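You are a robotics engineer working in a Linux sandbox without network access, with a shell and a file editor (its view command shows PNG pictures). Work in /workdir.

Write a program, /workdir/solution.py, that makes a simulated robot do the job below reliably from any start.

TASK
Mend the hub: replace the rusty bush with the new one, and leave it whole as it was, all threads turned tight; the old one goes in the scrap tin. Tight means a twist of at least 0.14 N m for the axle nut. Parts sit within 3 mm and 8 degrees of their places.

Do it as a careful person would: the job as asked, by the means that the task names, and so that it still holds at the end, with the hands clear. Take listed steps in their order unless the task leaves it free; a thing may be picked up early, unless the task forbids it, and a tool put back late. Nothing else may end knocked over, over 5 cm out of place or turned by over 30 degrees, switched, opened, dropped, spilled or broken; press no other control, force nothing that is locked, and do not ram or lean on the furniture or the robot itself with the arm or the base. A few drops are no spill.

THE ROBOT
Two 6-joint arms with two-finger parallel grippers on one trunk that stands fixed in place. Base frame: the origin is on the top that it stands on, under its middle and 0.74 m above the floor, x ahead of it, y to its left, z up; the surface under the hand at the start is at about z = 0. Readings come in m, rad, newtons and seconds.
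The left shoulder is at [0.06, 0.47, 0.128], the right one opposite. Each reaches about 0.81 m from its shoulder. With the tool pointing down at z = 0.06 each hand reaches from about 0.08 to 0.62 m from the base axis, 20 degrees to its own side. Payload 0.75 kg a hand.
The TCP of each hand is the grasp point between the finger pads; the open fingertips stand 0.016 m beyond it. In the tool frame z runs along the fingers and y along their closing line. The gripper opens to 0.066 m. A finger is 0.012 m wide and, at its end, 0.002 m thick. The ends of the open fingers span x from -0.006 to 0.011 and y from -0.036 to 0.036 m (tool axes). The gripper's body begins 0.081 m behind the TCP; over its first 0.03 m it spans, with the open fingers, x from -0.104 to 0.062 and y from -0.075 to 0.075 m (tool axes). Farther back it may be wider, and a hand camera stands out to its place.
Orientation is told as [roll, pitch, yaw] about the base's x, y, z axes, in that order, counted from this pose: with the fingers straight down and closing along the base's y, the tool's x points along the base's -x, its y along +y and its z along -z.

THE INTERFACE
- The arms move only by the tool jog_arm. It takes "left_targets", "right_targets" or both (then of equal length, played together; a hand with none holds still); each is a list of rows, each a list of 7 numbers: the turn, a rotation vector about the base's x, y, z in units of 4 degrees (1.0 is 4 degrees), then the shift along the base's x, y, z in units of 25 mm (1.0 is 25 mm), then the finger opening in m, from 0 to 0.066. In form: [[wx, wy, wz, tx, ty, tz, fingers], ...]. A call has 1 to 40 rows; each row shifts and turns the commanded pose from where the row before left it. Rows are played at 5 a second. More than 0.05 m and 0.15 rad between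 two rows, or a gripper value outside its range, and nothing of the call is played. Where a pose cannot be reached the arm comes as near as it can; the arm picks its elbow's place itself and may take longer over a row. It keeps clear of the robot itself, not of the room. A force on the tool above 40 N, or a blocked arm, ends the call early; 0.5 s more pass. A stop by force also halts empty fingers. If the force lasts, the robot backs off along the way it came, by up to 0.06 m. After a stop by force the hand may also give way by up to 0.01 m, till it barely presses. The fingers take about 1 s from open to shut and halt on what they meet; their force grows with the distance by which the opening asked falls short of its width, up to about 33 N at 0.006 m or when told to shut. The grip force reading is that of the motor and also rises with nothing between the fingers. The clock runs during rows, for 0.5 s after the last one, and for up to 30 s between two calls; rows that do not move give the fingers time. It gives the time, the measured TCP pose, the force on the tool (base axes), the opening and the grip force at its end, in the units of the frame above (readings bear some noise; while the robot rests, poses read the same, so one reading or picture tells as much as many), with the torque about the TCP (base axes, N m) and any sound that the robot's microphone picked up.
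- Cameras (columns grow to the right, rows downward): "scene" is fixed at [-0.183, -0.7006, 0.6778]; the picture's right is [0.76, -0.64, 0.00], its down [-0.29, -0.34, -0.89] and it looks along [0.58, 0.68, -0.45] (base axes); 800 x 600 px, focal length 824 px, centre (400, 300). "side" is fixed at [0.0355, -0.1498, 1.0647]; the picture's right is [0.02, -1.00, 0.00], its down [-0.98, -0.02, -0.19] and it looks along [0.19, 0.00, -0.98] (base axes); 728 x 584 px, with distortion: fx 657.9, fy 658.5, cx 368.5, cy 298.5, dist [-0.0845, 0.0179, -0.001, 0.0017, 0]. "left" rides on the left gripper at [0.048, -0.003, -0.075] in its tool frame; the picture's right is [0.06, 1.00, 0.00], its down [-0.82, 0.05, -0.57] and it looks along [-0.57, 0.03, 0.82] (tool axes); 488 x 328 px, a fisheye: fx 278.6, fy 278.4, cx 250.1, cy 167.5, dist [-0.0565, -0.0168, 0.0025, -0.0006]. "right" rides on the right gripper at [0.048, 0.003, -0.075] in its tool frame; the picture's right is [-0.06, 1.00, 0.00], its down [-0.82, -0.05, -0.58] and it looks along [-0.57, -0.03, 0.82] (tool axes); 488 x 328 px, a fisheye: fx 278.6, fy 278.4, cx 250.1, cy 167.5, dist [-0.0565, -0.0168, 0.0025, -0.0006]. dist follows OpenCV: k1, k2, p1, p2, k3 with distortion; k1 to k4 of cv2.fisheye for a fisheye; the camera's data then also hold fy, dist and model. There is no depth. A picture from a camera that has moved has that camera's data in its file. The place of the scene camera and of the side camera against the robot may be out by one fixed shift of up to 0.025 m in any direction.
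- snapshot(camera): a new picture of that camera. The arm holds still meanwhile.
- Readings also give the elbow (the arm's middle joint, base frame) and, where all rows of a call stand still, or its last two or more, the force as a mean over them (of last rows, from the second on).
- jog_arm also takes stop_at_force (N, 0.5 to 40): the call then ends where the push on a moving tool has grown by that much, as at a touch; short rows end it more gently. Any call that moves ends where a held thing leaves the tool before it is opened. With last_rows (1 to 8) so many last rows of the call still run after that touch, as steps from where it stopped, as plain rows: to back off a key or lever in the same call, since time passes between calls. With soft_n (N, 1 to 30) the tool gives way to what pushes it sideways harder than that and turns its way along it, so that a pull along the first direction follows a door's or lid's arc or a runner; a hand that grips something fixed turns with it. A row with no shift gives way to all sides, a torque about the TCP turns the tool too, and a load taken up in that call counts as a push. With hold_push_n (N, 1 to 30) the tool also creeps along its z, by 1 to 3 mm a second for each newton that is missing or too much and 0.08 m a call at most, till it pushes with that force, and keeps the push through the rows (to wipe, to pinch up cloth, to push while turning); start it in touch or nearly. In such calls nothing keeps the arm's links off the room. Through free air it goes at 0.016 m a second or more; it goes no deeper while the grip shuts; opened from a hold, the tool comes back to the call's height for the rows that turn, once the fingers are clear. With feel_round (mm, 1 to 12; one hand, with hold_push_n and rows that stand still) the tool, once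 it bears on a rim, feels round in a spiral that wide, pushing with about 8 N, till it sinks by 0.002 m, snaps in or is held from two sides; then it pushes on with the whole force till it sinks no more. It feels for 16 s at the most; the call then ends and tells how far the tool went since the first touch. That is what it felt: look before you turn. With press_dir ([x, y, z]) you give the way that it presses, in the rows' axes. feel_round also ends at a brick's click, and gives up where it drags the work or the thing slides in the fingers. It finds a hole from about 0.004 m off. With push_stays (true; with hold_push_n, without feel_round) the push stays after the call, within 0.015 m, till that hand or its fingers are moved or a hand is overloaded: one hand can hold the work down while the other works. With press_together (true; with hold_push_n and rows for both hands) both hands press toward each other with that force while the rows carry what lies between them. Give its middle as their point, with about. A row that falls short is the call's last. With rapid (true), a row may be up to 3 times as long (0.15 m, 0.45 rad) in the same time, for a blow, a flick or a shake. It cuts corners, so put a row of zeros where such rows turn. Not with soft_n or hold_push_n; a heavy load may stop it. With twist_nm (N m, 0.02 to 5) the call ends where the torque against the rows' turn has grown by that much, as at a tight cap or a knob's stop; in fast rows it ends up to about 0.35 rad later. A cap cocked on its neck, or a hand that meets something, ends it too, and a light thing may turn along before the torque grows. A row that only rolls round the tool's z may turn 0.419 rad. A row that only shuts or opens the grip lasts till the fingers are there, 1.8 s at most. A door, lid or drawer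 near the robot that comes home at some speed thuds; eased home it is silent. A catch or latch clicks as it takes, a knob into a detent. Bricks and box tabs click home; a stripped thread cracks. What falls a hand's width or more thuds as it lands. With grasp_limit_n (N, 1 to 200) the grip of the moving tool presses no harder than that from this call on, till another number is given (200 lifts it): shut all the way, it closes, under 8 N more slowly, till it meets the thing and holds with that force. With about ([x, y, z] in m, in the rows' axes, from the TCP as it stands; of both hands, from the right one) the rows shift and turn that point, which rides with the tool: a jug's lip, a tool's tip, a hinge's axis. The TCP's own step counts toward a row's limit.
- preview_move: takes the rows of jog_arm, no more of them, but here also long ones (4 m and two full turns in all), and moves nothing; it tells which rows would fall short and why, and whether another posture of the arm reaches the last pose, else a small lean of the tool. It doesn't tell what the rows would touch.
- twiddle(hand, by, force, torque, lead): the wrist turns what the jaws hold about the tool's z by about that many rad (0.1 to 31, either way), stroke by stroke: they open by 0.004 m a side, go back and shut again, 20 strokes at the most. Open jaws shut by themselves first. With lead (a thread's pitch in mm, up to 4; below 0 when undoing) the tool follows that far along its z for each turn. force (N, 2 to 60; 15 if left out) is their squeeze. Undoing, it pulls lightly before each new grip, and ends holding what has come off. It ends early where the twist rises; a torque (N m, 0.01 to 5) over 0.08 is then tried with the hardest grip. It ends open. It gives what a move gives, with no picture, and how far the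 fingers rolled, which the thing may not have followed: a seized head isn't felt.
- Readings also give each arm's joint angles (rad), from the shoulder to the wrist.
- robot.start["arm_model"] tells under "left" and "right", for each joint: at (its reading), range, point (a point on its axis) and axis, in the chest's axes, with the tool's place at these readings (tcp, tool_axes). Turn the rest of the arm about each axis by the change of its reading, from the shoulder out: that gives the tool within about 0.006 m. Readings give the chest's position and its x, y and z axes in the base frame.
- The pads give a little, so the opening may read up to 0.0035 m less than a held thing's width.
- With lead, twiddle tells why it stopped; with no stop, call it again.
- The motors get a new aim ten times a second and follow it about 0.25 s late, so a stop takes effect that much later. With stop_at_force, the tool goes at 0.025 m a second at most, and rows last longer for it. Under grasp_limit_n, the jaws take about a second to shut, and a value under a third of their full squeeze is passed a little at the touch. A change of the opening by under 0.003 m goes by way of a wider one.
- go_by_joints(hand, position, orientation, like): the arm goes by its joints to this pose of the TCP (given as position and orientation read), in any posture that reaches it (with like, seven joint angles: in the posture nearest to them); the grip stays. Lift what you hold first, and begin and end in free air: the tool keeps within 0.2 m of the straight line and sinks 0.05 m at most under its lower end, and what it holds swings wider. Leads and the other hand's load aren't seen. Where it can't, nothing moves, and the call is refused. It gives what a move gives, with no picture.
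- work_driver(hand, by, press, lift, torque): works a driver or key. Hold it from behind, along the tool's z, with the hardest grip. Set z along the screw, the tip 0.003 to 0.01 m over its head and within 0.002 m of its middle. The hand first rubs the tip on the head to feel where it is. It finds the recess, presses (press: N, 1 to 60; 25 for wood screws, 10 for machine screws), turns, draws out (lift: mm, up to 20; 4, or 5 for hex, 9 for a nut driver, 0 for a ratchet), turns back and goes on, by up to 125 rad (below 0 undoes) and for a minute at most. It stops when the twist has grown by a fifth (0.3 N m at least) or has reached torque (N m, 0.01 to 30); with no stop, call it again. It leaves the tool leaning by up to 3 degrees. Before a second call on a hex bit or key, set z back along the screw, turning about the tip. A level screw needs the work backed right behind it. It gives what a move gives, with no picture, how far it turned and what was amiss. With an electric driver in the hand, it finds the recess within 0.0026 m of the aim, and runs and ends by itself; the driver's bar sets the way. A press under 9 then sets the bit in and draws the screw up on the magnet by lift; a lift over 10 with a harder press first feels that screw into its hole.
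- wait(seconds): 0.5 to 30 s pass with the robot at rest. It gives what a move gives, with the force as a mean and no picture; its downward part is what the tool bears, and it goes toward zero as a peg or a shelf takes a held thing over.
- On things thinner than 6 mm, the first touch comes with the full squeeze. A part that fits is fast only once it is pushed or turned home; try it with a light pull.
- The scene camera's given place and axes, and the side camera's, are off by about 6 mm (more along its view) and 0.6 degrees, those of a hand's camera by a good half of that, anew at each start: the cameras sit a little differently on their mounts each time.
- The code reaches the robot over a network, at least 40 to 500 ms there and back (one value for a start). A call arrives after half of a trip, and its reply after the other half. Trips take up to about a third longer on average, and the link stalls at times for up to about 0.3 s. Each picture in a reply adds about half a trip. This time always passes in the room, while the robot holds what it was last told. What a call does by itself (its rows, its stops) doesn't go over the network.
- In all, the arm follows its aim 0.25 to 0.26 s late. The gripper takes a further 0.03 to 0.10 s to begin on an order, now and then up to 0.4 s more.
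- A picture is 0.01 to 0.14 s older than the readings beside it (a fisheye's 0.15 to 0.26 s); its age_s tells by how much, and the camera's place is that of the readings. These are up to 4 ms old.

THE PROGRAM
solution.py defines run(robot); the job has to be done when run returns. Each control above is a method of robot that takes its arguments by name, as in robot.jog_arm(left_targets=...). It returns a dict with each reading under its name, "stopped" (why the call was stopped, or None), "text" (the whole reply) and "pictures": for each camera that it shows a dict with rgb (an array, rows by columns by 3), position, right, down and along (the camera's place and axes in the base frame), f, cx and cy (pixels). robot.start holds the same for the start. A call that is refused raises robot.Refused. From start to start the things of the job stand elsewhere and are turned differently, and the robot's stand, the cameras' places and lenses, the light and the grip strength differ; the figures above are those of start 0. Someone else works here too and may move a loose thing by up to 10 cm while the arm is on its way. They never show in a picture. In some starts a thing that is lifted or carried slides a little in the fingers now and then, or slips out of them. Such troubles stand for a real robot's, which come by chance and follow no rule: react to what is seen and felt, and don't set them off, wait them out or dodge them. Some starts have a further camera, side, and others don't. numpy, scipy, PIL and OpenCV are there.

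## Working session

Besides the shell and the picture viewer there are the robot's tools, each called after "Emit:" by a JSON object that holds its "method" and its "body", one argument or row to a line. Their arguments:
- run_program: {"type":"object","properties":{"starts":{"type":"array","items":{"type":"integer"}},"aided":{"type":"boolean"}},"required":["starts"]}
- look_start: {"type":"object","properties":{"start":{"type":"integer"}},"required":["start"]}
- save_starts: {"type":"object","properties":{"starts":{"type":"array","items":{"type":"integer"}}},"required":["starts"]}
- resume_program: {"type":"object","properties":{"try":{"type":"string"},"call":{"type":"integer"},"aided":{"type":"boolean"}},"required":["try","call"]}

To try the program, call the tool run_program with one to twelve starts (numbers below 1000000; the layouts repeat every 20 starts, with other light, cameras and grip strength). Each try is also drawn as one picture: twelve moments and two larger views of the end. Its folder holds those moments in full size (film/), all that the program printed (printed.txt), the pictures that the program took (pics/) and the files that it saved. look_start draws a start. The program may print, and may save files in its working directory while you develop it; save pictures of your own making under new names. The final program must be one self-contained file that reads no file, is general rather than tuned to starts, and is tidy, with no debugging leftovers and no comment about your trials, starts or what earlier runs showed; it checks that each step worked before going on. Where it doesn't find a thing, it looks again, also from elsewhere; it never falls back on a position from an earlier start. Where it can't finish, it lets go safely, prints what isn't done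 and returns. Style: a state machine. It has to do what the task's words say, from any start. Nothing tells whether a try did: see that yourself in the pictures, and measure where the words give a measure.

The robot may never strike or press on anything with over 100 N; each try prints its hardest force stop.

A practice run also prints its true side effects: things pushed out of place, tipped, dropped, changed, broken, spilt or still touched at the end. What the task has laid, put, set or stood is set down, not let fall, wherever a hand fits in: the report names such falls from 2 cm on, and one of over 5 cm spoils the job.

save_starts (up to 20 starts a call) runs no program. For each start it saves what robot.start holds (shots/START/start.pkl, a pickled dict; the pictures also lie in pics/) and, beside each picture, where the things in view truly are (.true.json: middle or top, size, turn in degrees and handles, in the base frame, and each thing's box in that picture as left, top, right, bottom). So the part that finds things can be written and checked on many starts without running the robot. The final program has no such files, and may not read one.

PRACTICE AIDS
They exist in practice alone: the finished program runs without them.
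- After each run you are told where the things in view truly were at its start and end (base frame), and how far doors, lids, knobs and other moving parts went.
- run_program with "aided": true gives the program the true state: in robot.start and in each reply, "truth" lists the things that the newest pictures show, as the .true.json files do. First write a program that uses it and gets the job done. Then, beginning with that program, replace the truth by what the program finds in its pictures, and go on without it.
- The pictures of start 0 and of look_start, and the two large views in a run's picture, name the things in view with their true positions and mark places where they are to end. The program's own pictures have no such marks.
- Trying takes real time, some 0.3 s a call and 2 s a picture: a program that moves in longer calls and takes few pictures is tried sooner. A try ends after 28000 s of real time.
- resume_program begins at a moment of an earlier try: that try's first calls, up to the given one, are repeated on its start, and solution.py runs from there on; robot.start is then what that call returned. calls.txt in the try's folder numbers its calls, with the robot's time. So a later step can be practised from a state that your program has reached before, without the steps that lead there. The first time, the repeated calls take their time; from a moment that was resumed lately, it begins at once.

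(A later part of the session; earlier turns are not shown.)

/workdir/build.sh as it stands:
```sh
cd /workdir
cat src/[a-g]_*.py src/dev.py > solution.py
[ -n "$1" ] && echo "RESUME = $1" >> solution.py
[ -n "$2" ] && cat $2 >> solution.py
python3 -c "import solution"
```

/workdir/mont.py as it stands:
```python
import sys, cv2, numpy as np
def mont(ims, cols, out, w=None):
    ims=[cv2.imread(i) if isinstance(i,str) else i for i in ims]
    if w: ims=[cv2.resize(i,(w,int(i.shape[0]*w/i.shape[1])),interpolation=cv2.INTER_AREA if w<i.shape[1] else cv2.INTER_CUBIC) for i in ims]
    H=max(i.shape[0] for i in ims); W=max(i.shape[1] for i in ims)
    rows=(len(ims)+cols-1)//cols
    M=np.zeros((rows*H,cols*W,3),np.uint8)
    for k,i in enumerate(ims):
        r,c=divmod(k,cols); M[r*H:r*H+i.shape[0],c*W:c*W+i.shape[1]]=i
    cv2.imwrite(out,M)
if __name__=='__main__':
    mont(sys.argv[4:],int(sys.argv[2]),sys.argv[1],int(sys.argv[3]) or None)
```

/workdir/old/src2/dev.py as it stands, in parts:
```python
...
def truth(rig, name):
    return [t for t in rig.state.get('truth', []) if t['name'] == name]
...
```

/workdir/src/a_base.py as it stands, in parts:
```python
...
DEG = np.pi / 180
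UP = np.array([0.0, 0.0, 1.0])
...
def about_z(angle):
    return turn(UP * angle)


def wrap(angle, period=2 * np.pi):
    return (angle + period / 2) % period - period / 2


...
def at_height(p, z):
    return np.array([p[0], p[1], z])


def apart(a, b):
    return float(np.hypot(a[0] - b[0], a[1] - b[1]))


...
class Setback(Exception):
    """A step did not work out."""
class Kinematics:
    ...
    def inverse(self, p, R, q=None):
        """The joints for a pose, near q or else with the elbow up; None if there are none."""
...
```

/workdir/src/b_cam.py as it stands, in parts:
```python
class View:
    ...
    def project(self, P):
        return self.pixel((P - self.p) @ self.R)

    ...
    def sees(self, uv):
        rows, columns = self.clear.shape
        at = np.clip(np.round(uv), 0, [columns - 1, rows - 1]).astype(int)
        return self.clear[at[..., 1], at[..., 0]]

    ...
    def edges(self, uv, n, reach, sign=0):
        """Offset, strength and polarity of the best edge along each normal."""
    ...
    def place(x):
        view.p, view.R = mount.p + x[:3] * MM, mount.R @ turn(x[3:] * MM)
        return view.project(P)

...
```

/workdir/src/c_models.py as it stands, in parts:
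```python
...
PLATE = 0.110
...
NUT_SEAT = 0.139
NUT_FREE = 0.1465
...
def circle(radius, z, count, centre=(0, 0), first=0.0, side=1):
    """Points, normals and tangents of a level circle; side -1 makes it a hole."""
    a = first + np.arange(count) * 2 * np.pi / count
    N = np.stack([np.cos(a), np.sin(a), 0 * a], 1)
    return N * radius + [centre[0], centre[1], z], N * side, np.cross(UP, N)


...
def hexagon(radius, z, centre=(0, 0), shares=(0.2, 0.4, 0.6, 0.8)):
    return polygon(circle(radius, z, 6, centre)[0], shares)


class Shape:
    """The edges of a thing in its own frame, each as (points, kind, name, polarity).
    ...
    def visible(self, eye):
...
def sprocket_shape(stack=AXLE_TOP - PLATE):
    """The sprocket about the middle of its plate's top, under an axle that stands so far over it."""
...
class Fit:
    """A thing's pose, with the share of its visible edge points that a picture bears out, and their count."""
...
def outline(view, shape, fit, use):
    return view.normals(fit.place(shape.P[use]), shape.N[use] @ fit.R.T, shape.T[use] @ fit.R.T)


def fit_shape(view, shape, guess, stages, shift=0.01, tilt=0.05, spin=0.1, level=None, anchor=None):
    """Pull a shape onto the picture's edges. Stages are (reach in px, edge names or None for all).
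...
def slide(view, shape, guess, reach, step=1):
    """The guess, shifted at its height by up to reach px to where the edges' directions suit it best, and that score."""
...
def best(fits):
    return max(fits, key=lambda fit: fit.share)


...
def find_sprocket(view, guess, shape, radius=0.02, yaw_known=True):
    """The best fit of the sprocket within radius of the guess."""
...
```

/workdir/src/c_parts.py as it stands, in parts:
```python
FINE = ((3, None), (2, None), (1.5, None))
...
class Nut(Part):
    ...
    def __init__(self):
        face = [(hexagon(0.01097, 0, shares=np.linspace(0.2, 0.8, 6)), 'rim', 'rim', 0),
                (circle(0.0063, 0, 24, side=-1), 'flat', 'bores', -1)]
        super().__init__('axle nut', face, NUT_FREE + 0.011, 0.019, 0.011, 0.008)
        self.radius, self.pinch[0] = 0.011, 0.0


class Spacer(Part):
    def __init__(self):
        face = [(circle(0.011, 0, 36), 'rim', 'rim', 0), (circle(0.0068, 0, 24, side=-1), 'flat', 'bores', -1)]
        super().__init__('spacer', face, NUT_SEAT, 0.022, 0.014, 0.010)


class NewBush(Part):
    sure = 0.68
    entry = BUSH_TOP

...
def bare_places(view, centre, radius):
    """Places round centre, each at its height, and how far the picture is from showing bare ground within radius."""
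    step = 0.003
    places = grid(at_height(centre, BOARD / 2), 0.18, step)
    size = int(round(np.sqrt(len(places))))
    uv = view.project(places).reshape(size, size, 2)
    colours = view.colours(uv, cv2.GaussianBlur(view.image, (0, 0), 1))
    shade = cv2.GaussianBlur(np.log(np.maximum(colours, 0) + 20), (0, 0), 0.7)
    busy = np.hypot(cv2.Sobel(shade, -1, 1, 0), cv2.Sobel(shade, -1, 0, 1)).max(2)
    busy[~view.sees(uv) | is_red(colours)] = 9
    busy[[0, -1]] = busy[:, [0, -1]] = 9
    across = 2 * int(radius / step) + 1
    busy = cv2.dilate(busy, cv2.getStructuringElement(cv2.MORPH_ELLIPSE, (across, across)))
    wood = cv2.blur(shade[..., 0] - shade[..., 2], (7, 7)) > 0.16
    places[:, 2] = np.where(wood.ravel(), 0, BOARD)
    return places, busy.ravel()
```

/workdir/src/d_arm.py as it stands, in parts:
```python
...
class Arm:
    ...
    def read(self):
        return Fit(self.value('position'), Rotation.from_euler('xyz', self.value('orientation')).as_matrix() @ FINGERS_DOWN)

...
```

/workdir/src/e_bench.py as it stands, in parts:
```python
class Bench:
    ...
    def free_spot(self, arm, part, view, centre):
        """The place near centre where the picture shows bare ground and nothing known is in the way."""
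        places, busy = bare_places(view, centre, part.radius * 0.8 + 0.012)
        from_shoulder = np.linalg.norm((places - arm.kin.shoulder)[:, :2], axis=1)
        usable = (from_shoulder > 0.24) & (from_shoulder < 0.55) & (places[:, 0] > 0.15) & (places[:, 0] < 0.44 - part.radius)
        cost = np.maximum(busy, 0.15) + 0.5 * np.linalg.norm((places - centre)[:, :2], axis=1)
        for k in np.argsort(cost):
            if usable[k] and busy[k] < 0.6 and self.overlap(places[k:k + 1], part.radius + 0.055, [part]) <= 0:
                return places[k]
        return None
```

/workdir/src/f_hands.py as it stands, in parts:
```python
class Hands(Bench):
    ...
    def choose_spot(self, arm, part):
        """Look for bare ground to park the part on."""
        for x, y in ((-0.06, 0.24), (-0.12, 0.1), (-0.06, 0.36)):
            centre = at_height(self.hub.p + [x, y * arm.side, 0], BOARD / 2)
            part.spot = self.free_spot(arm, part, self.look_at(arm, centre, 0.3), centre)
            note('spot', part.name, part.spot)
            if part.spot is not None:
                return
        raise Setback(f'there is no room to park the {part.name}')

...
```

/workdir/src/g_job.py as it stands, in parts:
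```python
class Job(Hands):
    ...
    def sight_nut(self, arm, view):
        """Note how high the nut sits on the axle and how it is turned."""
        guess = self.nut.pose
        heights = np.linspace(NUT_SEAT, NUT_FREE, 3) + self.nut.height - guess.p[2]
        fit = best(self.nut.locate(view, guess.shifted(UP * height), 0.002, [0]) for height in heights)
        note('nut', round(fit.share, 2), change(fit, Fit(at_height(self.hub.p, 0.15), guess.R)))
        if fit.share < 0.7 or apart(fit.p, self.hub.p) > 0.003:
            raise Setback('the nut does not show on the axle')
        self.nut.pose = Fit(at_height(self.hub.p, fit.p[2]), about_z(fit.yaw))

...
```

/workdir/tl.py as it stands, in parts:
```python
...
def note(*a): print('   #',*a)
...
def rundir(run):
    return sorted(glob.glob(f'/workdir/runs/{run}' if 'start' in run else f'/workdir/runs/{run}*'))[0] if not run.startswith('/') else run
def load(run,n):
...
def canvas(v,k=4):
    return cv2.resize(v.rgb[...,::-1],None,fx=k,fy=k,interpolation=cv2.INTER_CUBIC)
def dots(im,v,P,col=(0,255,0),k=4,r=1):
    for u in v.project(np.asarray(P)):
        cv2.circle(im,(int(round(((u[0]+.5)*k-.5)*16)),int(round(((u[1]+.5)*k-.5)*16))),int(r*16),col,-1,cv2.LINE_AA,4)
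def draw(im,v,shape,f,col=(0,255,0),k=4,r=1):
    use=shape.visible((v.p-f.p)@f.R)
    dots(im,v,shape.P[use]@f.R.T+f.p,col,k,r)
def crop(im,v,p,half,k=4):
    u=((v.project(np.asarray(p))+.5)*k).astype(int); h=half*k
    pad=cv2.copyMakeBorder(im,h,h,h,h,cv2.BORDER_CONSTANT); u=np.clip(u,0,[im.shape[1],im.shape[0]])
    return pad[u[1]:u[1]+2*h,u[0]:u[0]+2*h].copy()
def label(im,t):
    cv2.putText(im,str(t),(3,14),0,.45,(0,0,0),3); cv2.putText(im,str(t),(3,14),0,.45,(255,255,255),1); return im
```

View /workdir/v/a.png

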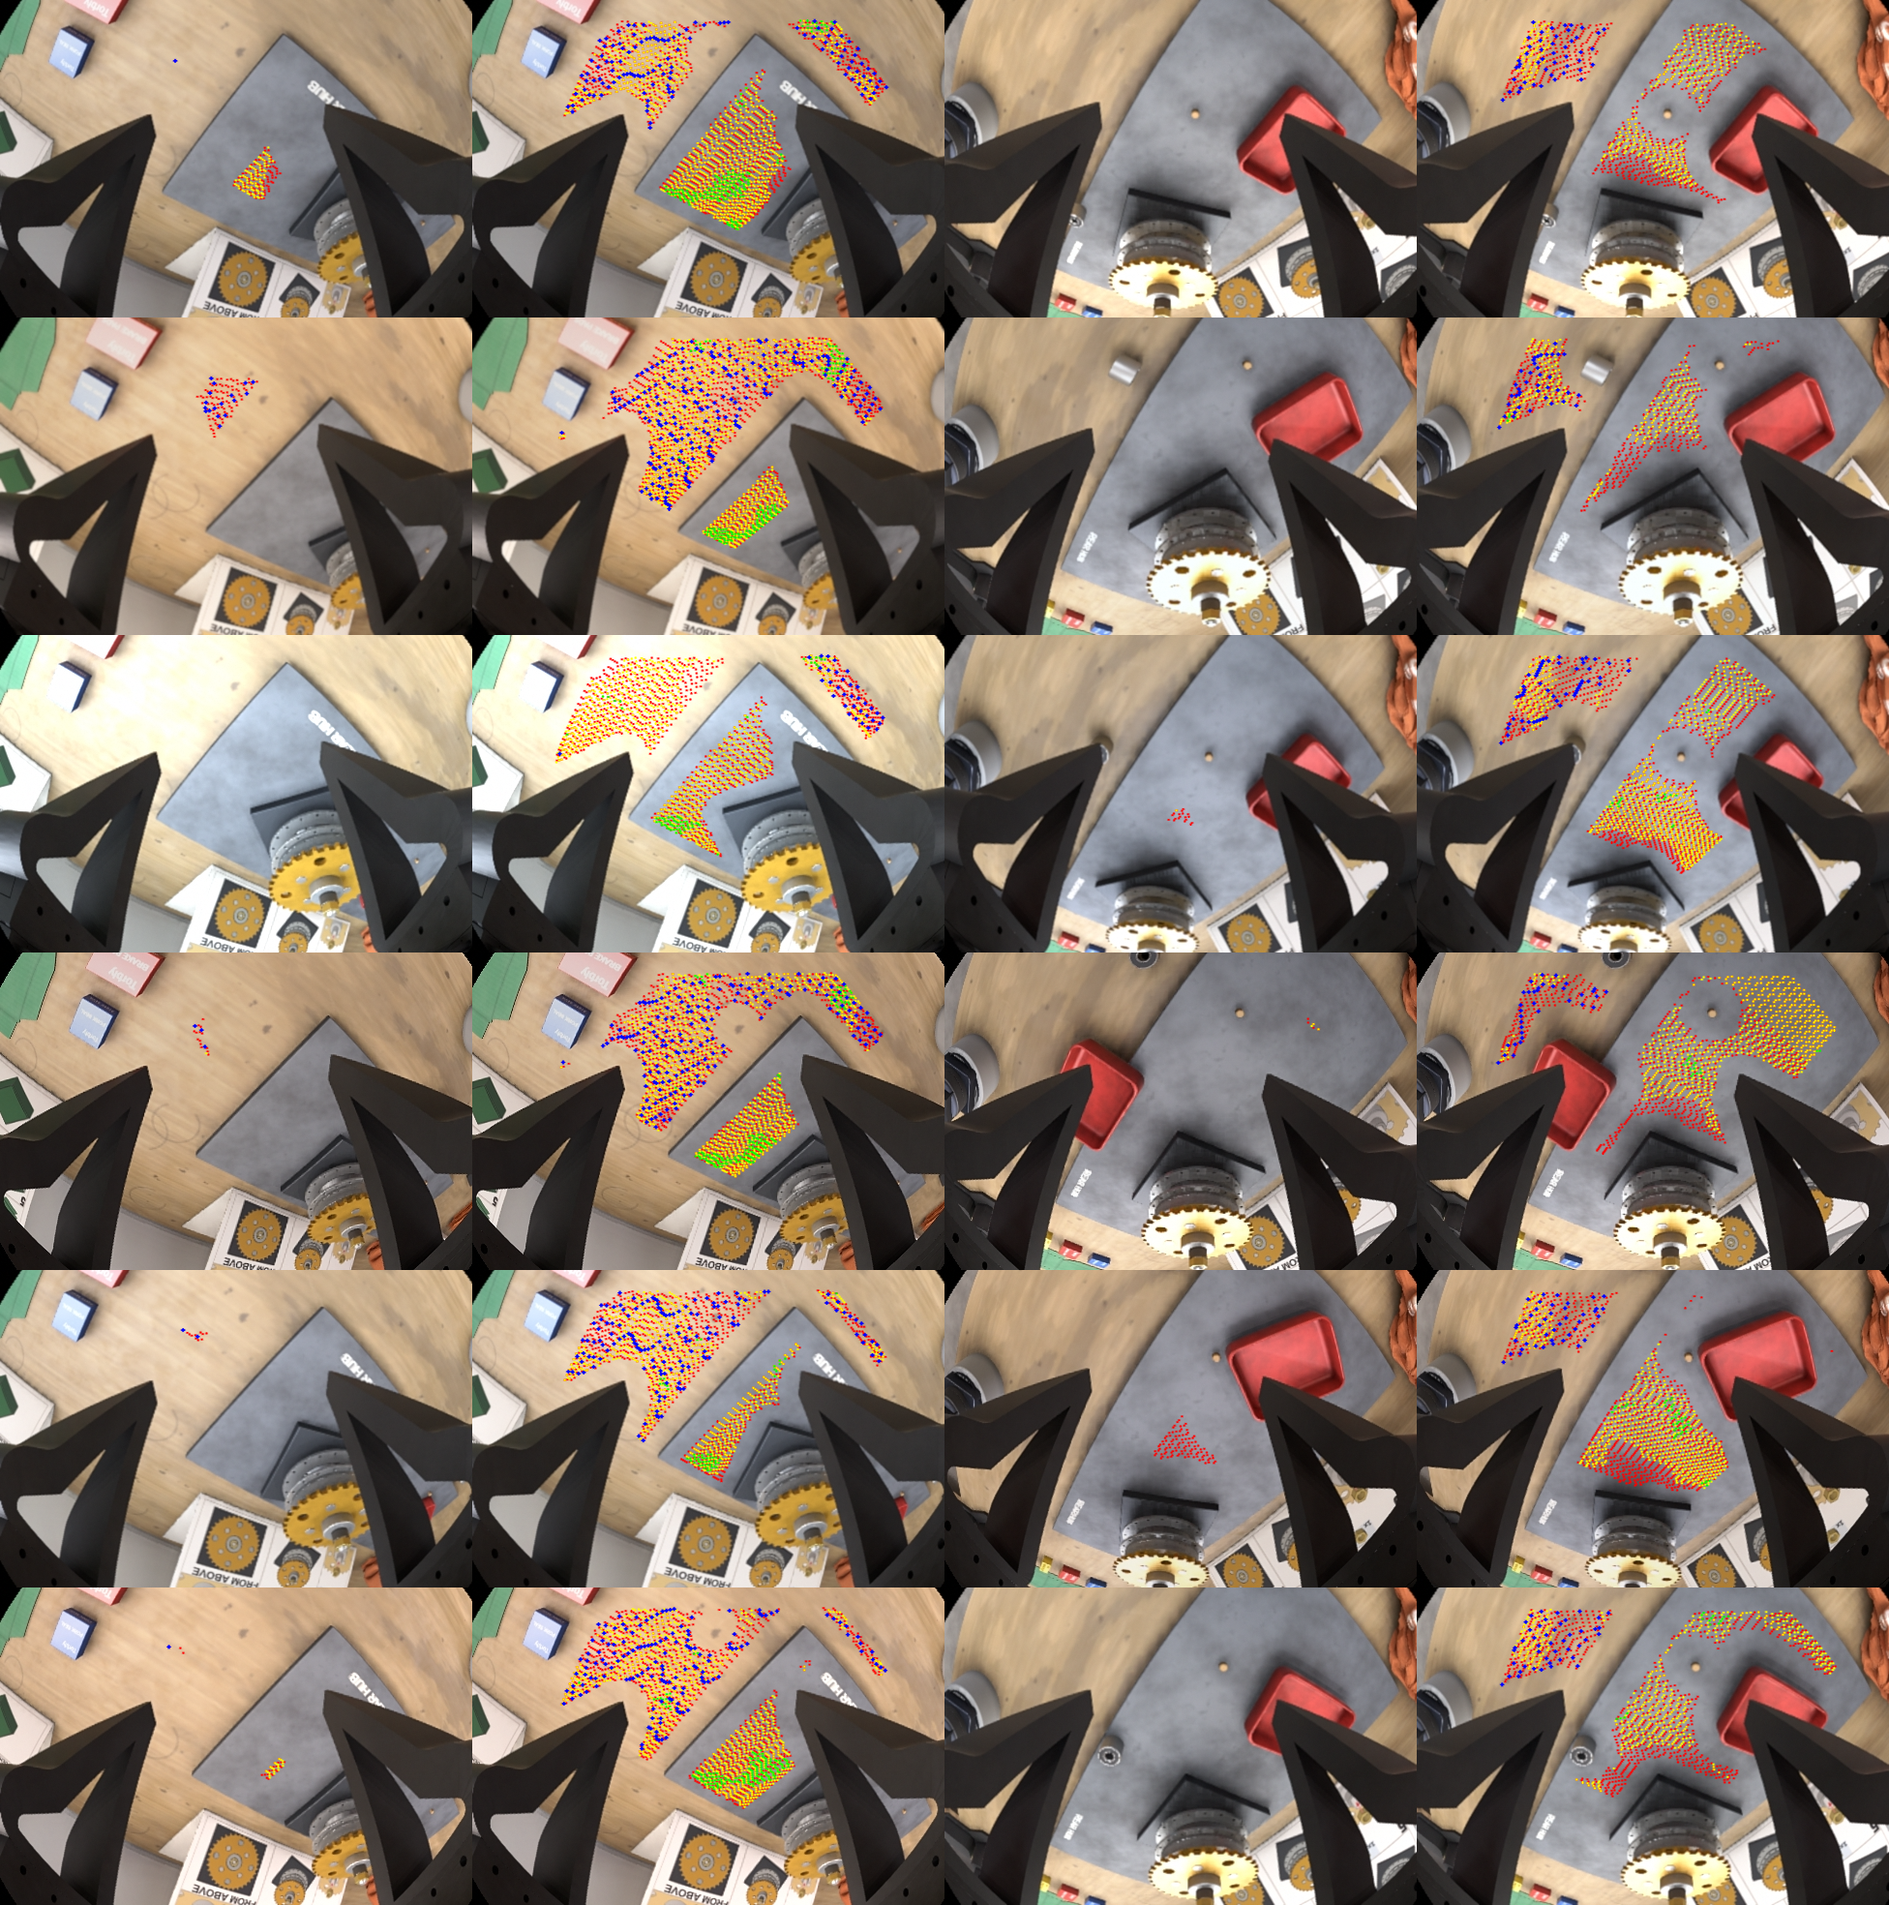

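```bash
cd /workdir; cat > ed.py <<'EOF'
def sub(f,a,b,n=1):
    f='/workdir/src/'+f
    s=open(f).read(); assert s.count(a)==n,(f,a,s.count(a)); open(f,'w').write(s.replace(a,b))
def between(f,a,b,new):
    f='/workdir/src/'+f
    s=open(f).read(); assert s.count(a)==1,(f,a,s.count(a)); i=s.index(a); j=s.index(b,i+1) if b else len(s); open(f,'w').write(s[:i]+new+s[j:])
EOF
python3 - <<'EOF'
from ed import *
between('c_parts.py','    across = 2 * int(radius',None,'''    near, wide = (cv2.dilate(busy, cv2.getStructuringElement(cv2.MORPH_ELLIPSE, (2 * int(r / step) + 1,) * 2)).ravel()
                  for r in (radius, radius + 0.02))
    return places[near < 0.8], (np.maximum(near, 0.3) + 0.2 * np.clip(wide, 0.5, 1.5))[near < 0.8]
''')
sub('c_parts.py','''"""Places round centre, each at its height, and how far the picture is from showing bare ground within radius."""''','''"""Places round centre where the picture shows bare ground within radius, and how doubtful each of them is."""''')
sub('e_bench.py','places, busy = bare_places(view, centre, part.radius * 0.8 + 0.012)','places, doubt = bare_places(view, centre, part.radius * 0.6 + 0.014)')
sub('e_bench.py','np.maximum(busy, 0.15) + 0.5 *','doubt + 1.5 *')
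sub('e_bench.py',' and busy[k] < 0.6','')
sub('f_hands.py','centre, 0.3), centre)','centre, 0.34), centre)')
EOF
./build.sh
```

```text
(no output)
```

Emit:
{"method": "run_program", "body": {
  "starts": [13],
  "aided": true
}}

```text
start 13: the program ran to its end; ended at 73 s after 26 calls; force stops 0; side effects: none; picture: runs/018_start13/film.png
truly, at the start (base frame, m): rear wheel hub middle [0.321, 0.059, 0.083], turned -94.0 degrees; bush middle [0.256, 0.188, 0.024], turned 72.0 degrees; gold sprocket middle [0.321, 0.059, 0.105], turned -94.0 degrees; axle spacer middle [0.321, 0.059, 0.132], turned -94.0 degrees; axle nut middle [0.321, 0.059, 0.144], turned -94.0 degrees; tin top [0.349, 0.226, 0.016], turned 104.0 degrees; scrap tin middle [0.349, 0.226, 0.027], turned 104.0 degrees; grey job board middle [0.345, 0.027, 0.01], turned -89.0 degrees; orange t-shirt middle [0.458, 0.447, 0.044], its own corners (two of the hem, then the upper outer ends) [[0.552, 0.455, 0.003], [0.448, 0.429, 0.002], [0.539, 0.576, 0.012], [0.527, 0.388, 0.001]], the middle of its top edge [0.348, 0.479, 0.005], 12% lying open; rear hub leaflet middle [0.609, 0.025, 0.133], turned -90.0 degrees
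truly, at the end (base frame, m): rear wheel hub middle [0.321, 0.059, 0.083], turned -94.0 degrees; bush middle [0.256, 0.188, 0.024], turned 72.0 degrees; gold sprocket middle [0.321, 0.059, 0.105], turned -94.0 degrees; axle spacer middle [0.321, 0.059, 0.132], turned -94.0 degrees; axle nut middle [0.321, 0.059, 0.144], turned -94.0 degrees; tin top [0.349, 0.226, 0.016], turned 104.0 degrees; grey job board middle [0.345, 0.027, 0.01], turned -89.0 degrees; scrap tin middle [0.349, 0.226, 0.027], turned 104.0 degrees; brake pad carton middle [0.285, -0.48, 0.011], turned -90.0 degrees; spark plug carton middle [0.215, -0.48, 0.012], turned -90.0 degrees; fork seal carton middle [0.368, -0.48, 0.01], turned -90.0 degrees; rear hub leaflet middle [0.609, 0.025, 0.133], turned -90.0 degrees; green flat box left back ear middle [0.264, -0.59, 0.002], turned to 0.0 degrees (shut 90.0, open 0.0); green flat box left side middle [0.158, -0.589, 0.002], turned to 0.0 degrees (shut 90.0, open 0.0); green flat box left lid wing middle [0.368, -0.6, 0.002], turned to 0.0 degrees (shut 90.0, open 0.0); green flat box left front ear middle [0.051, -0.589, 0.002], turned to -0.0 degrees (shut 90.0, open 0.0)
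truly, parts that move: green flat box left back ear turns from 90 (shut) to 0 (open) degrees: 0 at the start, 0 to 0 on the way, 0 at the end; green flat box left lid wing turns from 90 (shut) to 0 (open) degrees: 0 at the start, 0 to 0 on the way, 0 at the end; green flat box left side turns from 90 (shut) to 0 (open) degrees: 0 at the start, 0 to 0 on the way, 0 at the end; green flat box back wall turns from 90 (shut) to 0 (open) degrees: -0 at the start, -0 to -0 on the way, -0 at the end; green flat box lid turns from 90 (shut) to 0 (open) degrees: 0 at the start, 0 to 0 on the way, 0 at the end; green flat box left front ear turns from 90 (shut) to 0 (open) degrees: -0 at the start, -0 to -0 on the way, -0 at the end
[26] take_off_nut: the nut does not show on the axle
```

```bash
cd /workdir; cat runs/018_start13/trace.txt; python3 mont.py v/a.png 4 0 runs/018_start13/snap*.png
```

```text
   # mount 1.0 1.0
   # ===== survey at call 0
1 2 l [280.6 399.3 246.5] [ 0.4  0.9 -0.1] F [ 6 -2  5] Tz 0.0 gap 66.0    
2 5 r [ 281.2 -399.3  246.5] [-0.5  1.  -0. ] F [7 3 6] Tz -0.04 gap 66.1    
3 11 r [302.9 -67.6 259.8] [ 0.1 -9.8 59. ] F [1 3 1] Tz 0.01 gap 66.1    
4 snap0 r
5 15 r [308.6  -1.2 205.9] [ 0.  -9.9 62.5] F [ -4 -10  -5] Tz 0.03 gap 66.1    
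6 snap1 r
   # hub 0.9316770186335404 0.9064327485380117 [0.3279 0.0454 0.1073]
7 19 r [310.2   9.  186.9] [ -0.1 -15.1  62.4] F [ 5 10  3] Tz 0.0 gap 66.1    
8 snap2 r
   # hub 0.92 157 [ 0.3  0.7 -0.3] [ 0.  -0.  -0.1]
9 27 r [ 280.8 -398.8  253.5] [ 0.3 -0.5  0.3] F [3 2 4] Tz -0.03 gap 66.1    
10 34 l [321.3  57.3 197. ] [ -0.2  -0.7 -57.9] F [-7  9 -5] Tz 0.01 gap 66.0    
11 snap3 l
   # hub 0.89 180 [-9.   4.9 -0.4] [-1.7 -1.4 -1.8]
   # ===== find_loose_things at call 11
12 40 l [261.8 281.1 178.6] [ -0.    0.7 -43.5] F [ 2 -2 -1] Tz 0.03 gap 66.0    
13 snap4 l
14 44 l [327.  239.9 182.1] [  0.1   0.3 -41.4] F [ 5 -4  1] Tz 0.01 gap 66.0    
15 snap5 l
   # tin [0.3556 0.2119 0.036 ] 104
16 48 l [206.  242.9 162.5] [ -0.1   0.3 -57.6] F [ 2 -1  0] Tz 0.03 gap 66.0    
17 snap6 l
   # scan [0.23 0.21 0.01] [(array([0.261, 0.172, 0.035]), 0.93), (array([0.341, 0.159, 0.038]), 0.22), (array([0.29 , 0.05 , 0.025]), 0.26), (array([0.213, 0.292, 0.024]), 0.17), (array([0.263, 0.19 , 0.019]), np.float64(0.4)), (array([0.276, 0.179, 0.019]), np.float64(0.34)), (array([0.352, 0.168, 0.019]), np.float64(0.32)), (array([0.252, 0.162, 0.019]), np.float64(0.32))]
18 54 l [260.2 178.4 103.3] [  0.2  -0.2 -55.9] F [ 3 -4  2] Tz -0.02 gap 66.0    
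19 snap7 l
   # recognise new bush 0.97 [-1.1  3.3  1.9] [-0.1 -0.  -0. ]
   # ===== take_off_nut at call 19
20 59 l [212.2 338.6 250.5] [  0.1  -1.1 -41.6] F [ 0 -1  4] Tz -0.01 gap 66.0    
21 snap8 l
   # spot axle nut [0.2709 0.3544 0.006 ]
22 66 l [323.2  59.5 195.8] [ -0.1  -0.5 -57.8] F [-1  2  0] Tz -0.01 gap 66.0    
23 snap9 l
   # hub 0.93 175 [-0.2  0.4  0.5] [ 0.1  0.  -0. ]
   # nut 0.7 [ 1.4 -2.6 -5.3] [ 0.   0.  -0.2]
24 69 l [323.4  59.2 195. ] [ -0.1  -0.6 -57.8] F [ 0 -2  3] Tz 0.0 gap 35.9    
25 72 l [327.2  45.9 167.2] [  0.2   0.3 -34.1] F [-3  5 -2] Tz -0.02 gap 35.9    
26 snap10 l
   # hub 0.93 142 [-0.5  0.3 -0.8] [ 0.  -0.1 -0.2]
   # nut 0.67 [ 1.  -0.6 -1.4] [ 0.1 -0.   1. ]
   # take_off_nut: the nut does not show on the axle
```

View /workdir/v/a.png

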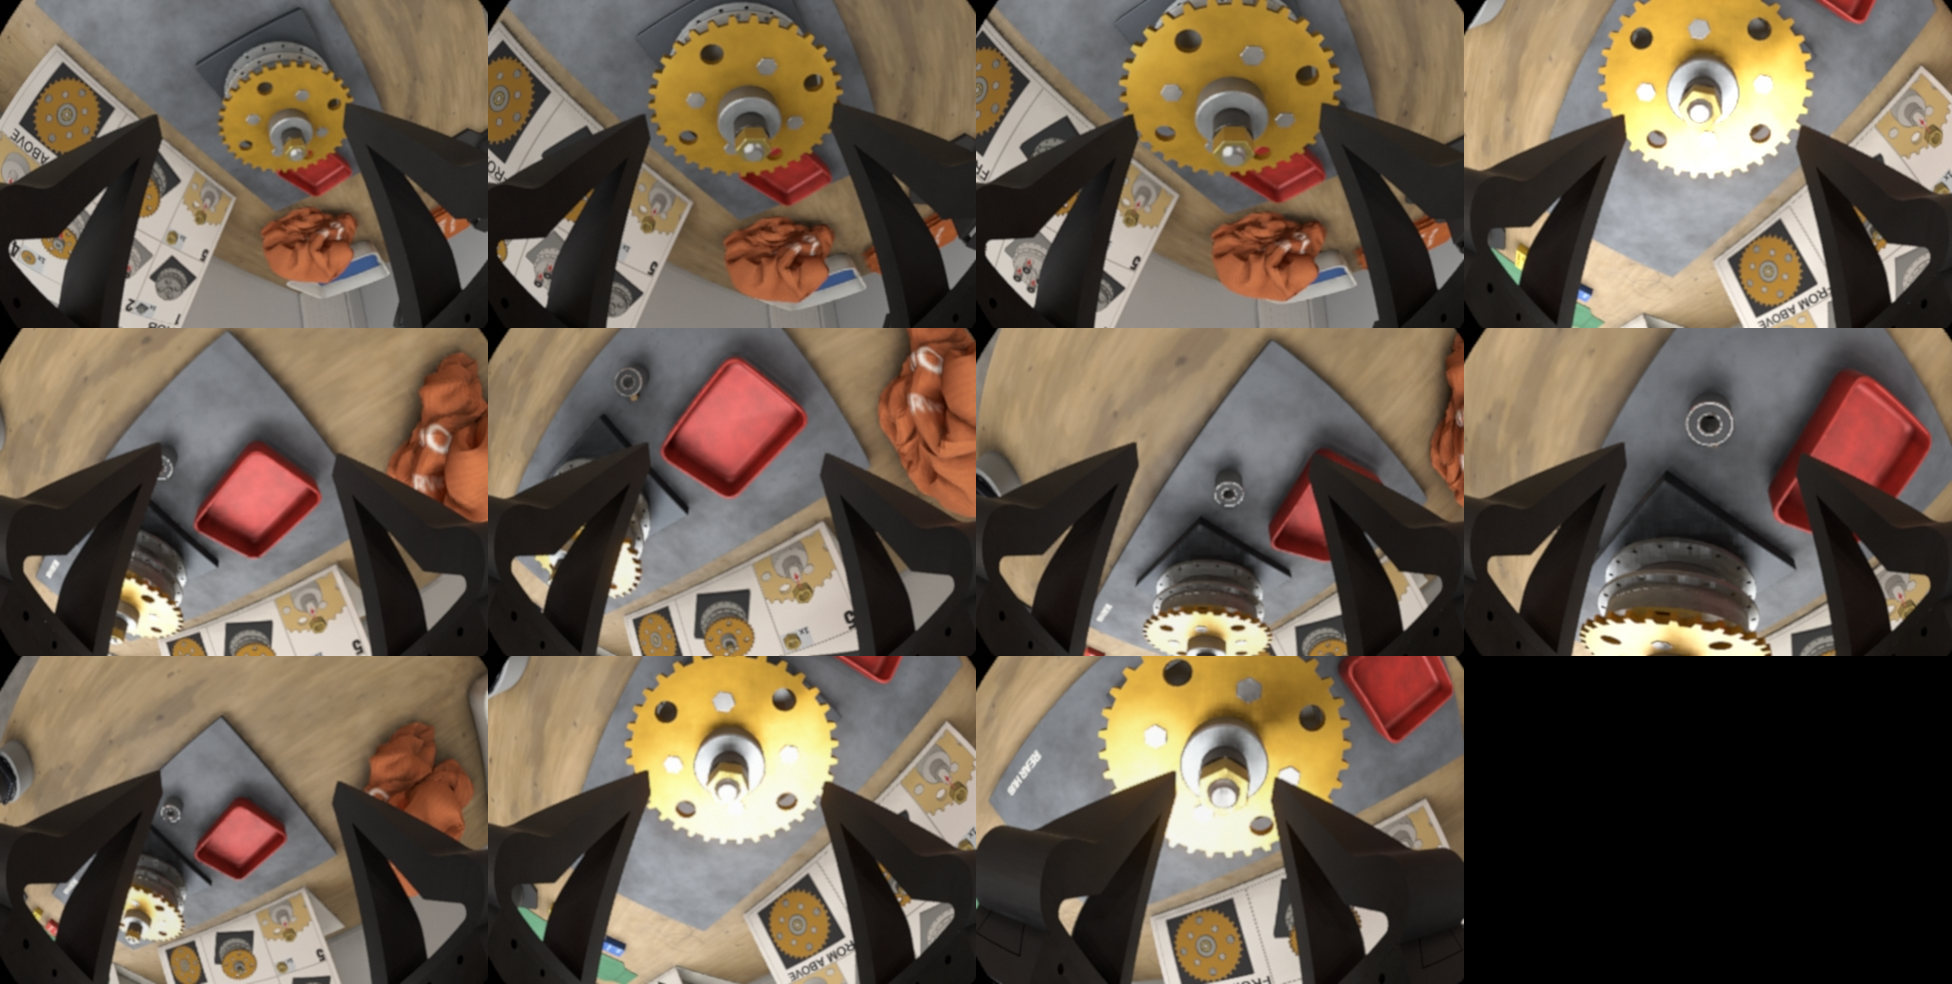

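```bash
cd /workdir; cat > t.py <<'EOF'
from tl import *
ims=[]; data=[]
for run in ('015_start5','015_start7','015_start8','015_start10','015_start16','015_start19','018','010','009','014'):
    for f in sorted(glob.glob(rundir(run)+'/snap*.pkl')):
        n=int(f[-7:-4]); 
        try: v=load(run,n)
        except Exception as e: continue
        t=v.truth.get('gold sprocket'); nut=v.truth.get('axle nut')
        if not t or not nut or apart(nut['centre'],t['centre'])>.002 or abs(t['centre'][2]-.105)>.002 or nut['centre'][2]>.153: continue
        g=Fit(at_height(t['centre'],PLATE),about_z(t['yaw']*DEG))
        if np.linalg.norm(v.p-g.p)>.175: continue
        fit=find_sprocket(v,g,sprocket_shape(),.025)
        if fit.share<.6: continue
        cam=g@fit.inverse()@Fit(v.p,v.R); v.p,v.R=cam.p,cam.R
        d=np.linalg.norm(v.p-g.p)
        data.append((run,n,v.p,v.R,g.p,nut['yaw'],nut['foot_top_z'][1]))
        if d<.158:
            im=canvas(v,3); ims.append(label(crop(im,v,at_height(g.p,.145),46,3),f'{run[-7:]}/{n} {nut["foot_top_z"][1]}'))
pickle.dump(data,open('v/nuts.pkl','wb')); print(len(data),len(ims))
mont(ims[:35],7,'v/a.png')
EOF
python3 t.py
```

```text
61 46
```

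View /workdir/v/a.png

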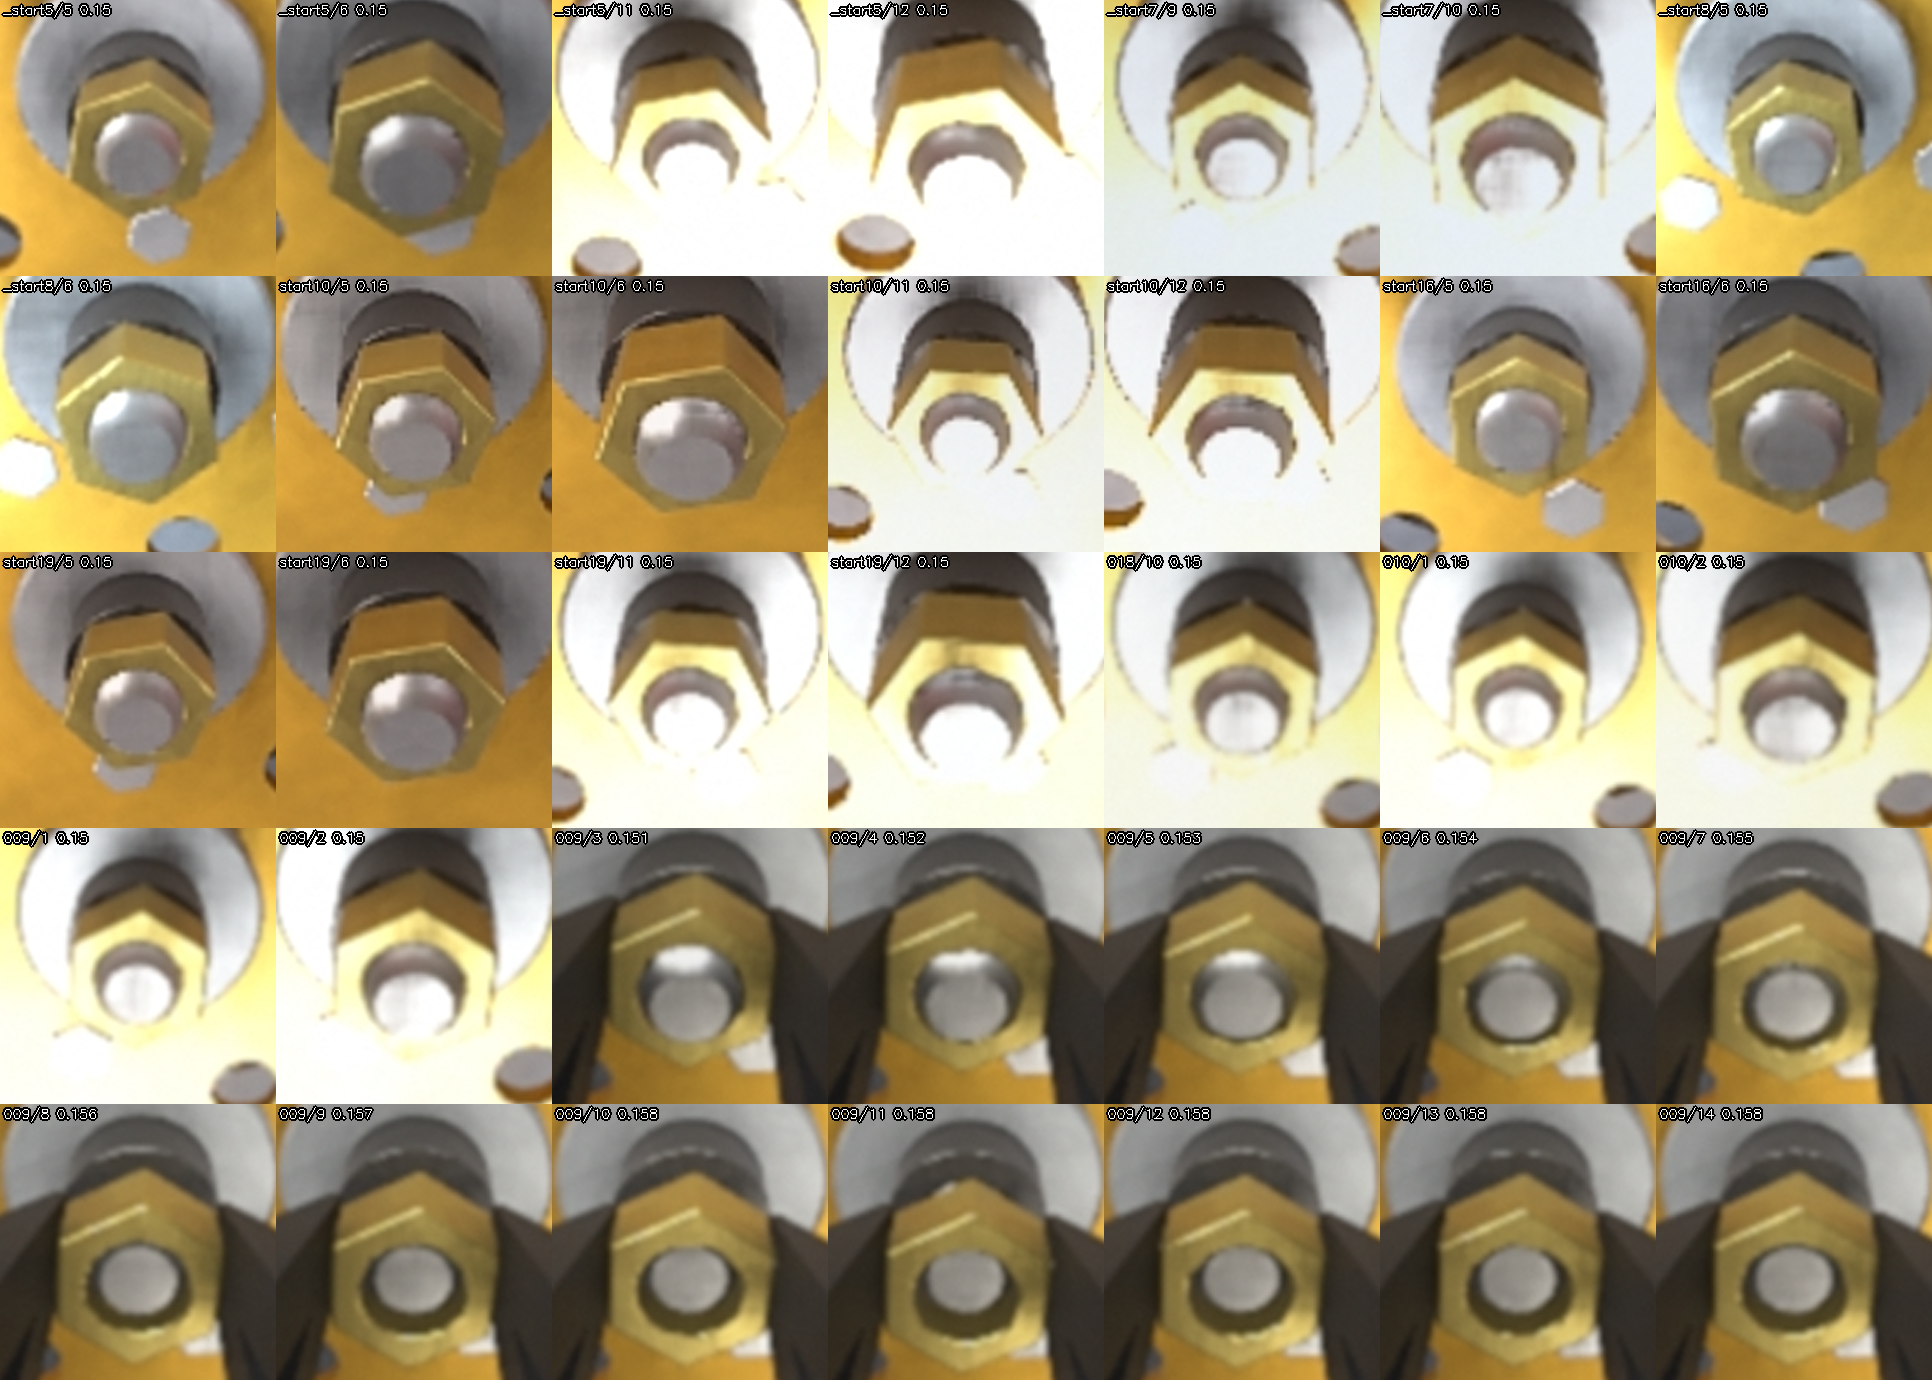

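```bash
cd /workdir; python3 - <<'EOF'
from ed import *
sub('c_parts.py','''        self.radius, self.pinch[0] = 0.011, 0.0
''','''        self.radius, self.pinch[0] = 0.011, 0.0
        self.walls = Shape([(hexagon(0.01097, z, shares=np.linspace(0.15, 0.85, 8)), 'foot', name, 0)
                            for z, name in ((0, 'rim'), (-self.height, 'foot'))]
                           + [(circle(0.0063, 0, 24), 'foot', 'bore', 0)])

    def on_axle(self, view, axle):
        """Its height and turn on the axle, from the edges that face the camera."""
        tries = [slide(view, self.walls, Fit(at_height(axle, z), about_z(yaw)), 0)
                 for z in np.arange(NUT_SEAT - 0.001, NUT_FREE + 0.004, 0.0005) + self.height
                 for yaw in np.arange(0, self.period, 5 * DEG)]
        return fit_shape(view, self.walls, best(tries), FINE[1:], 0.0002, 0.005, 0.1, 0.002)
''')
between('g_job.py','        guess = self.nut.pose','        self.nut.pose = Fit(at_h','''        fit = self.nut.on_axle(view, self.hub.p)
        note('nut', round(fit.share, 2), np.round((fit.p - at_height(self.hub.p, 0.15)) * 1000, 1), round(fit.yaw / DEG))
        if fit.share < 0.7:
            raise Setback('the nut does not show on the axle')
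''')
EOF
cat > t.py <<'EOF'
from tl import *
nut=Nut(); t0=time.time()
for run,n,p,R,g,yaw,top in pickle.load(open('v/nuts.pkl','rb')):
    v=load(run,n); v.p,v.R=p,R
    f=nut.on_axle(v,g); print(run[-7:],n,round(f.share,2),f.count,round((f.p[2]-top)*1000,1),round(wrap(f.yaw-yaw*DEG,np.pi/3)/DEG,1),end=' | ')
print(time.time()-t0)
EOF
python3 t.py
```

```text
_start5 4 0.86 43 0.8 -0.5 | _start5 5 0.93 42 0.9 0.1 | _start5 6 0.88 42 0.9 -0.8 | _start5 10 0.81 59 0.9 3.0 | _start5 11 0.78 58 1.8 0.5 | _start5 12 0.81 58 1.5 1.1 | _start7 4 0.63 43 0.1 -1.9 | _start7 8 0.95 42 1.3 0.4 | _start7 9 0.88 42 1.8 0.2 | _start7 10 0.86 42 1.7 -0.1 | _start8 4 0.84 43 0.7 -1.9 | _start8 5 0.93 42 0.9 1.2 | _start8 6 0.81 42 0.5 1.0 | _start8 10 0.93 43 0.6 -1.9 | start10 4 0.73 59 0.7 0.0 | start10 5 0.79 58 1.2 -1.1 | start10 6 0.76 58 0.7 -0.8 | start10 10 0.81 59 1.3 1.4 | start10 11 0.71 59 1.4 -1.0 | start10 12 0.56 59 1.6 2.0 | start16 4 0.86 42 0.9 -0.8 | start16 5 0.9 42 1.1 -0.4 | start16 6 0.88 42 1.0 -0.3 | start16 10 0.95 43 0.7 2.4 | start19 4 0.78 58 0.7 -0.3 | start19 5 0.79 58 0.7 -0.4 | start19 6 0.81 58 0.8 0.1 | start19 10 0.83 59 1.1 0.2 | start19 11 0.64 59 1.2 1.7 | start19 12 0.56 59 1.3 1.9 | 018 2 0.71 59 0.4 -0.4 | 018 3 0.69 58 1.4 -0.9 | 018 9 0.72 58 0.9 -2.1 | 018 10 0.86 42 1.5 -0.3 | 010 1 0.9 42 1.5 -0.1 | 010 2 0.86 43 1.5 0.6 | 009 1 0.9 42 1.6 -0.1 | 009 2 0.86 43 1.5 0.6 | 009 3 0.53 38 1.1 -5.4 | 009 4 0.67 39 1.2 -0.4 | 009 5 0.72 40 0.9 1.1 | 009 6 0.75 40 0.9 1.5 | 009 7 0.61 38 2.6 -2.1 | 009 8 0.66 38 2.6 -2.6 | 009 9 0.74 38 2.2 -1.4 | 009 10 0.45 38 1.9 -4.4 | 009 11 0.58 38 2.8 -0.9 | 009 12 0.66 38 2.0 -0.2 | 009 13 0.61 38 1.9 -3.4 | 009 14 0.72 39 1.8 -1.0 | 009 15 0.66 38 1.6 -2.6 | 009 16 0.68 37 0.8 1.2 | 014 17 0.63 41 2.2 2.5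 | 014 18 0.51 39 1.9 2.4 | 014 19 0.57 37 1.6 -0.6 | 014 20 0.51 39 1.9 3.9 | 014 21 0.56 39 1.8 2.9 | 014 22 0.51 39 1.9 2.0 | 014 23 0.64 39 1.7 2.1 | 014 24 0.59 39 1.6 2.9 | 014 25 0.67 39 1.5 1.4 | 10.697178602218628
```

```bash
cd /workdir; cat > t.py <<'EOF'
from tl import *
nut=Nut(); ims=[]
for run,n,p,R,g,yaw,top in pickle.load(open('v/nuts.pkl','rb')):
    v=load(run,n); v.p,v.R=p,R
    if np.linalg.norm(v.p-g)>.158: continue
    f=Fit(at_height(g,top if top<.1575 else .1575),about_z(yaw*DEG)); sh=nut.walls
    use=sh.visible((v.p-f.p)@f.R)&v.sees(v.project(f.place(sh.P)))
    uv,nn=outline(v,sh,f,use); off,st,_=v.edges(uv,nn,4)
    dz=((v.project(f.place(sh.P[use])+UP*.001)-uv)*nn).sum(1)
    print(run[-7:],n,*[f'{k} {np.median((off/dz)[(sh.name[use]==k)&(abs(dz)>.6)]):.1f}' for k in ('rim','foot','bore')],end=' | ')
    if len(ims)<12 and (n in (6,12) or run in('009','014') and n%4==0):
        im=canvas(v,6); draw(im,v,sh,f,k=6,r=1.5); dots(im,v,circle(.0043,.1535,14)[0]+at_height(g,0),(0,0,255),6,1.5); ims.append(label(crop(im,v,at_height(g,.145),40,6),f'{run[-7:]}/{n} {top}'))
mont(ims,4,'v/a.png')
EOF
python3 t.py
```

```text
_start5 5 rim 0.7 foot 1.8 bore 1.2 | _start5 6 rim 0.9 foot 1.6 bore 1.2 | _start5 11 rim 2.3 foot 1.8 bore 1.3 | _start5 12 rim 1.8 foot 1.6 bore 1.2 | _start7 9 rim 2.1 foot 1.7 bore 0.6 | _start7 10 rim 1.9 foot 1.7 bore 0.7 | _start8 5 rim 0.8 foot 1.3 bore 0.8 | _start8 6 rim 0.2 foot 1.3 bore 0.8 | start10 5 rim 1.0 foot 1.7 bore 1.1 | start10 6 rim 0.8 foot 1.5 bore 0.8 | start10 11 rim 1.7 foot 1.8 bore 0.8 | start10 12 rim 2.7 foot 1.8 bore 0.8 | start16 5 rim 0.9 foot 1.6 bore 1.3 | start16 6 rim 1.1 foot 1.8 bore 1.0 | start19 5 rim 0.7 foot 1.5 bore 0.9 | start19 6 rim 1.0 foot 1.6 bore 1.0 | start19 11 rim 1.4 foot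 1.5 bore 0.7 | start19 12 rim 1.8 foot 1.6 bore 0.8 | 018 10 rim 1.7 foot 1.5 bore 0.3 | 010 1 rim 1.7 foot 1.4 bore 0.5 | 010 2 rim 1.7 foot 1.5 bore 0.4 | 009 1 rim 1.9 foot 1.4 bore 0.4 | 009 2 rim 1.6 foot 1.4 bore 0.2 | 009 3 rim 0.7 foot 1.6 bore 1.0 | 009 4 rim 0.6 foot 1.6 bore 1.2 | 009 5 rim 0.8 foot 1.7 bore 0.7 | 009 6 rim 1.6 foot 1.7 bore 0.8 | 009 7 rim 0.7 foot 1.7 bore 1.4 | 009 8 rim 0.9 foot 1.8 bore 2.4 | 009 9 rim 0.7 foot 1.7 bore 1.8 | 009 10 rim 1.7 foot 1.2 bore 1.2 | 009 11 rim 2.6 foot 3.5 bore 2.7 | 009 12 rim 1.2 foot 2.2 bore 2.2 | 009 13 rim 1.7 foot 1.6 bore 2.1 | 009 14 rim 0.5 foot 1.1 bore 2.1 | 009 15 rim 0.4 foot 1.1 bore 1.2 | 009 16 rim 0.6 foot 1.4 bore 1.6 | 014 17 rim 2.0 foot 3.3 bore 2.3 | 014 18 rim 1.4 foot 2.7 bore 1.3 | 014 19 rim 1.5 foot 2.8 bore 0.4 | 014 20 rim 1.6 foot 2.7 bore 1.8 | 014 21 rim 1.7 foot 2.5 bore 2.0 | 014 22 rim 1.6 foot 2.6 bore 2.0 | 014 23 rim 1.6 foot 0.4 bore 2.0 | 014 24 rim 2.2 foot 2.0 bore 2.1 | 014 25 rim 1.9 foot 1.0 bore 1.0 | 
```

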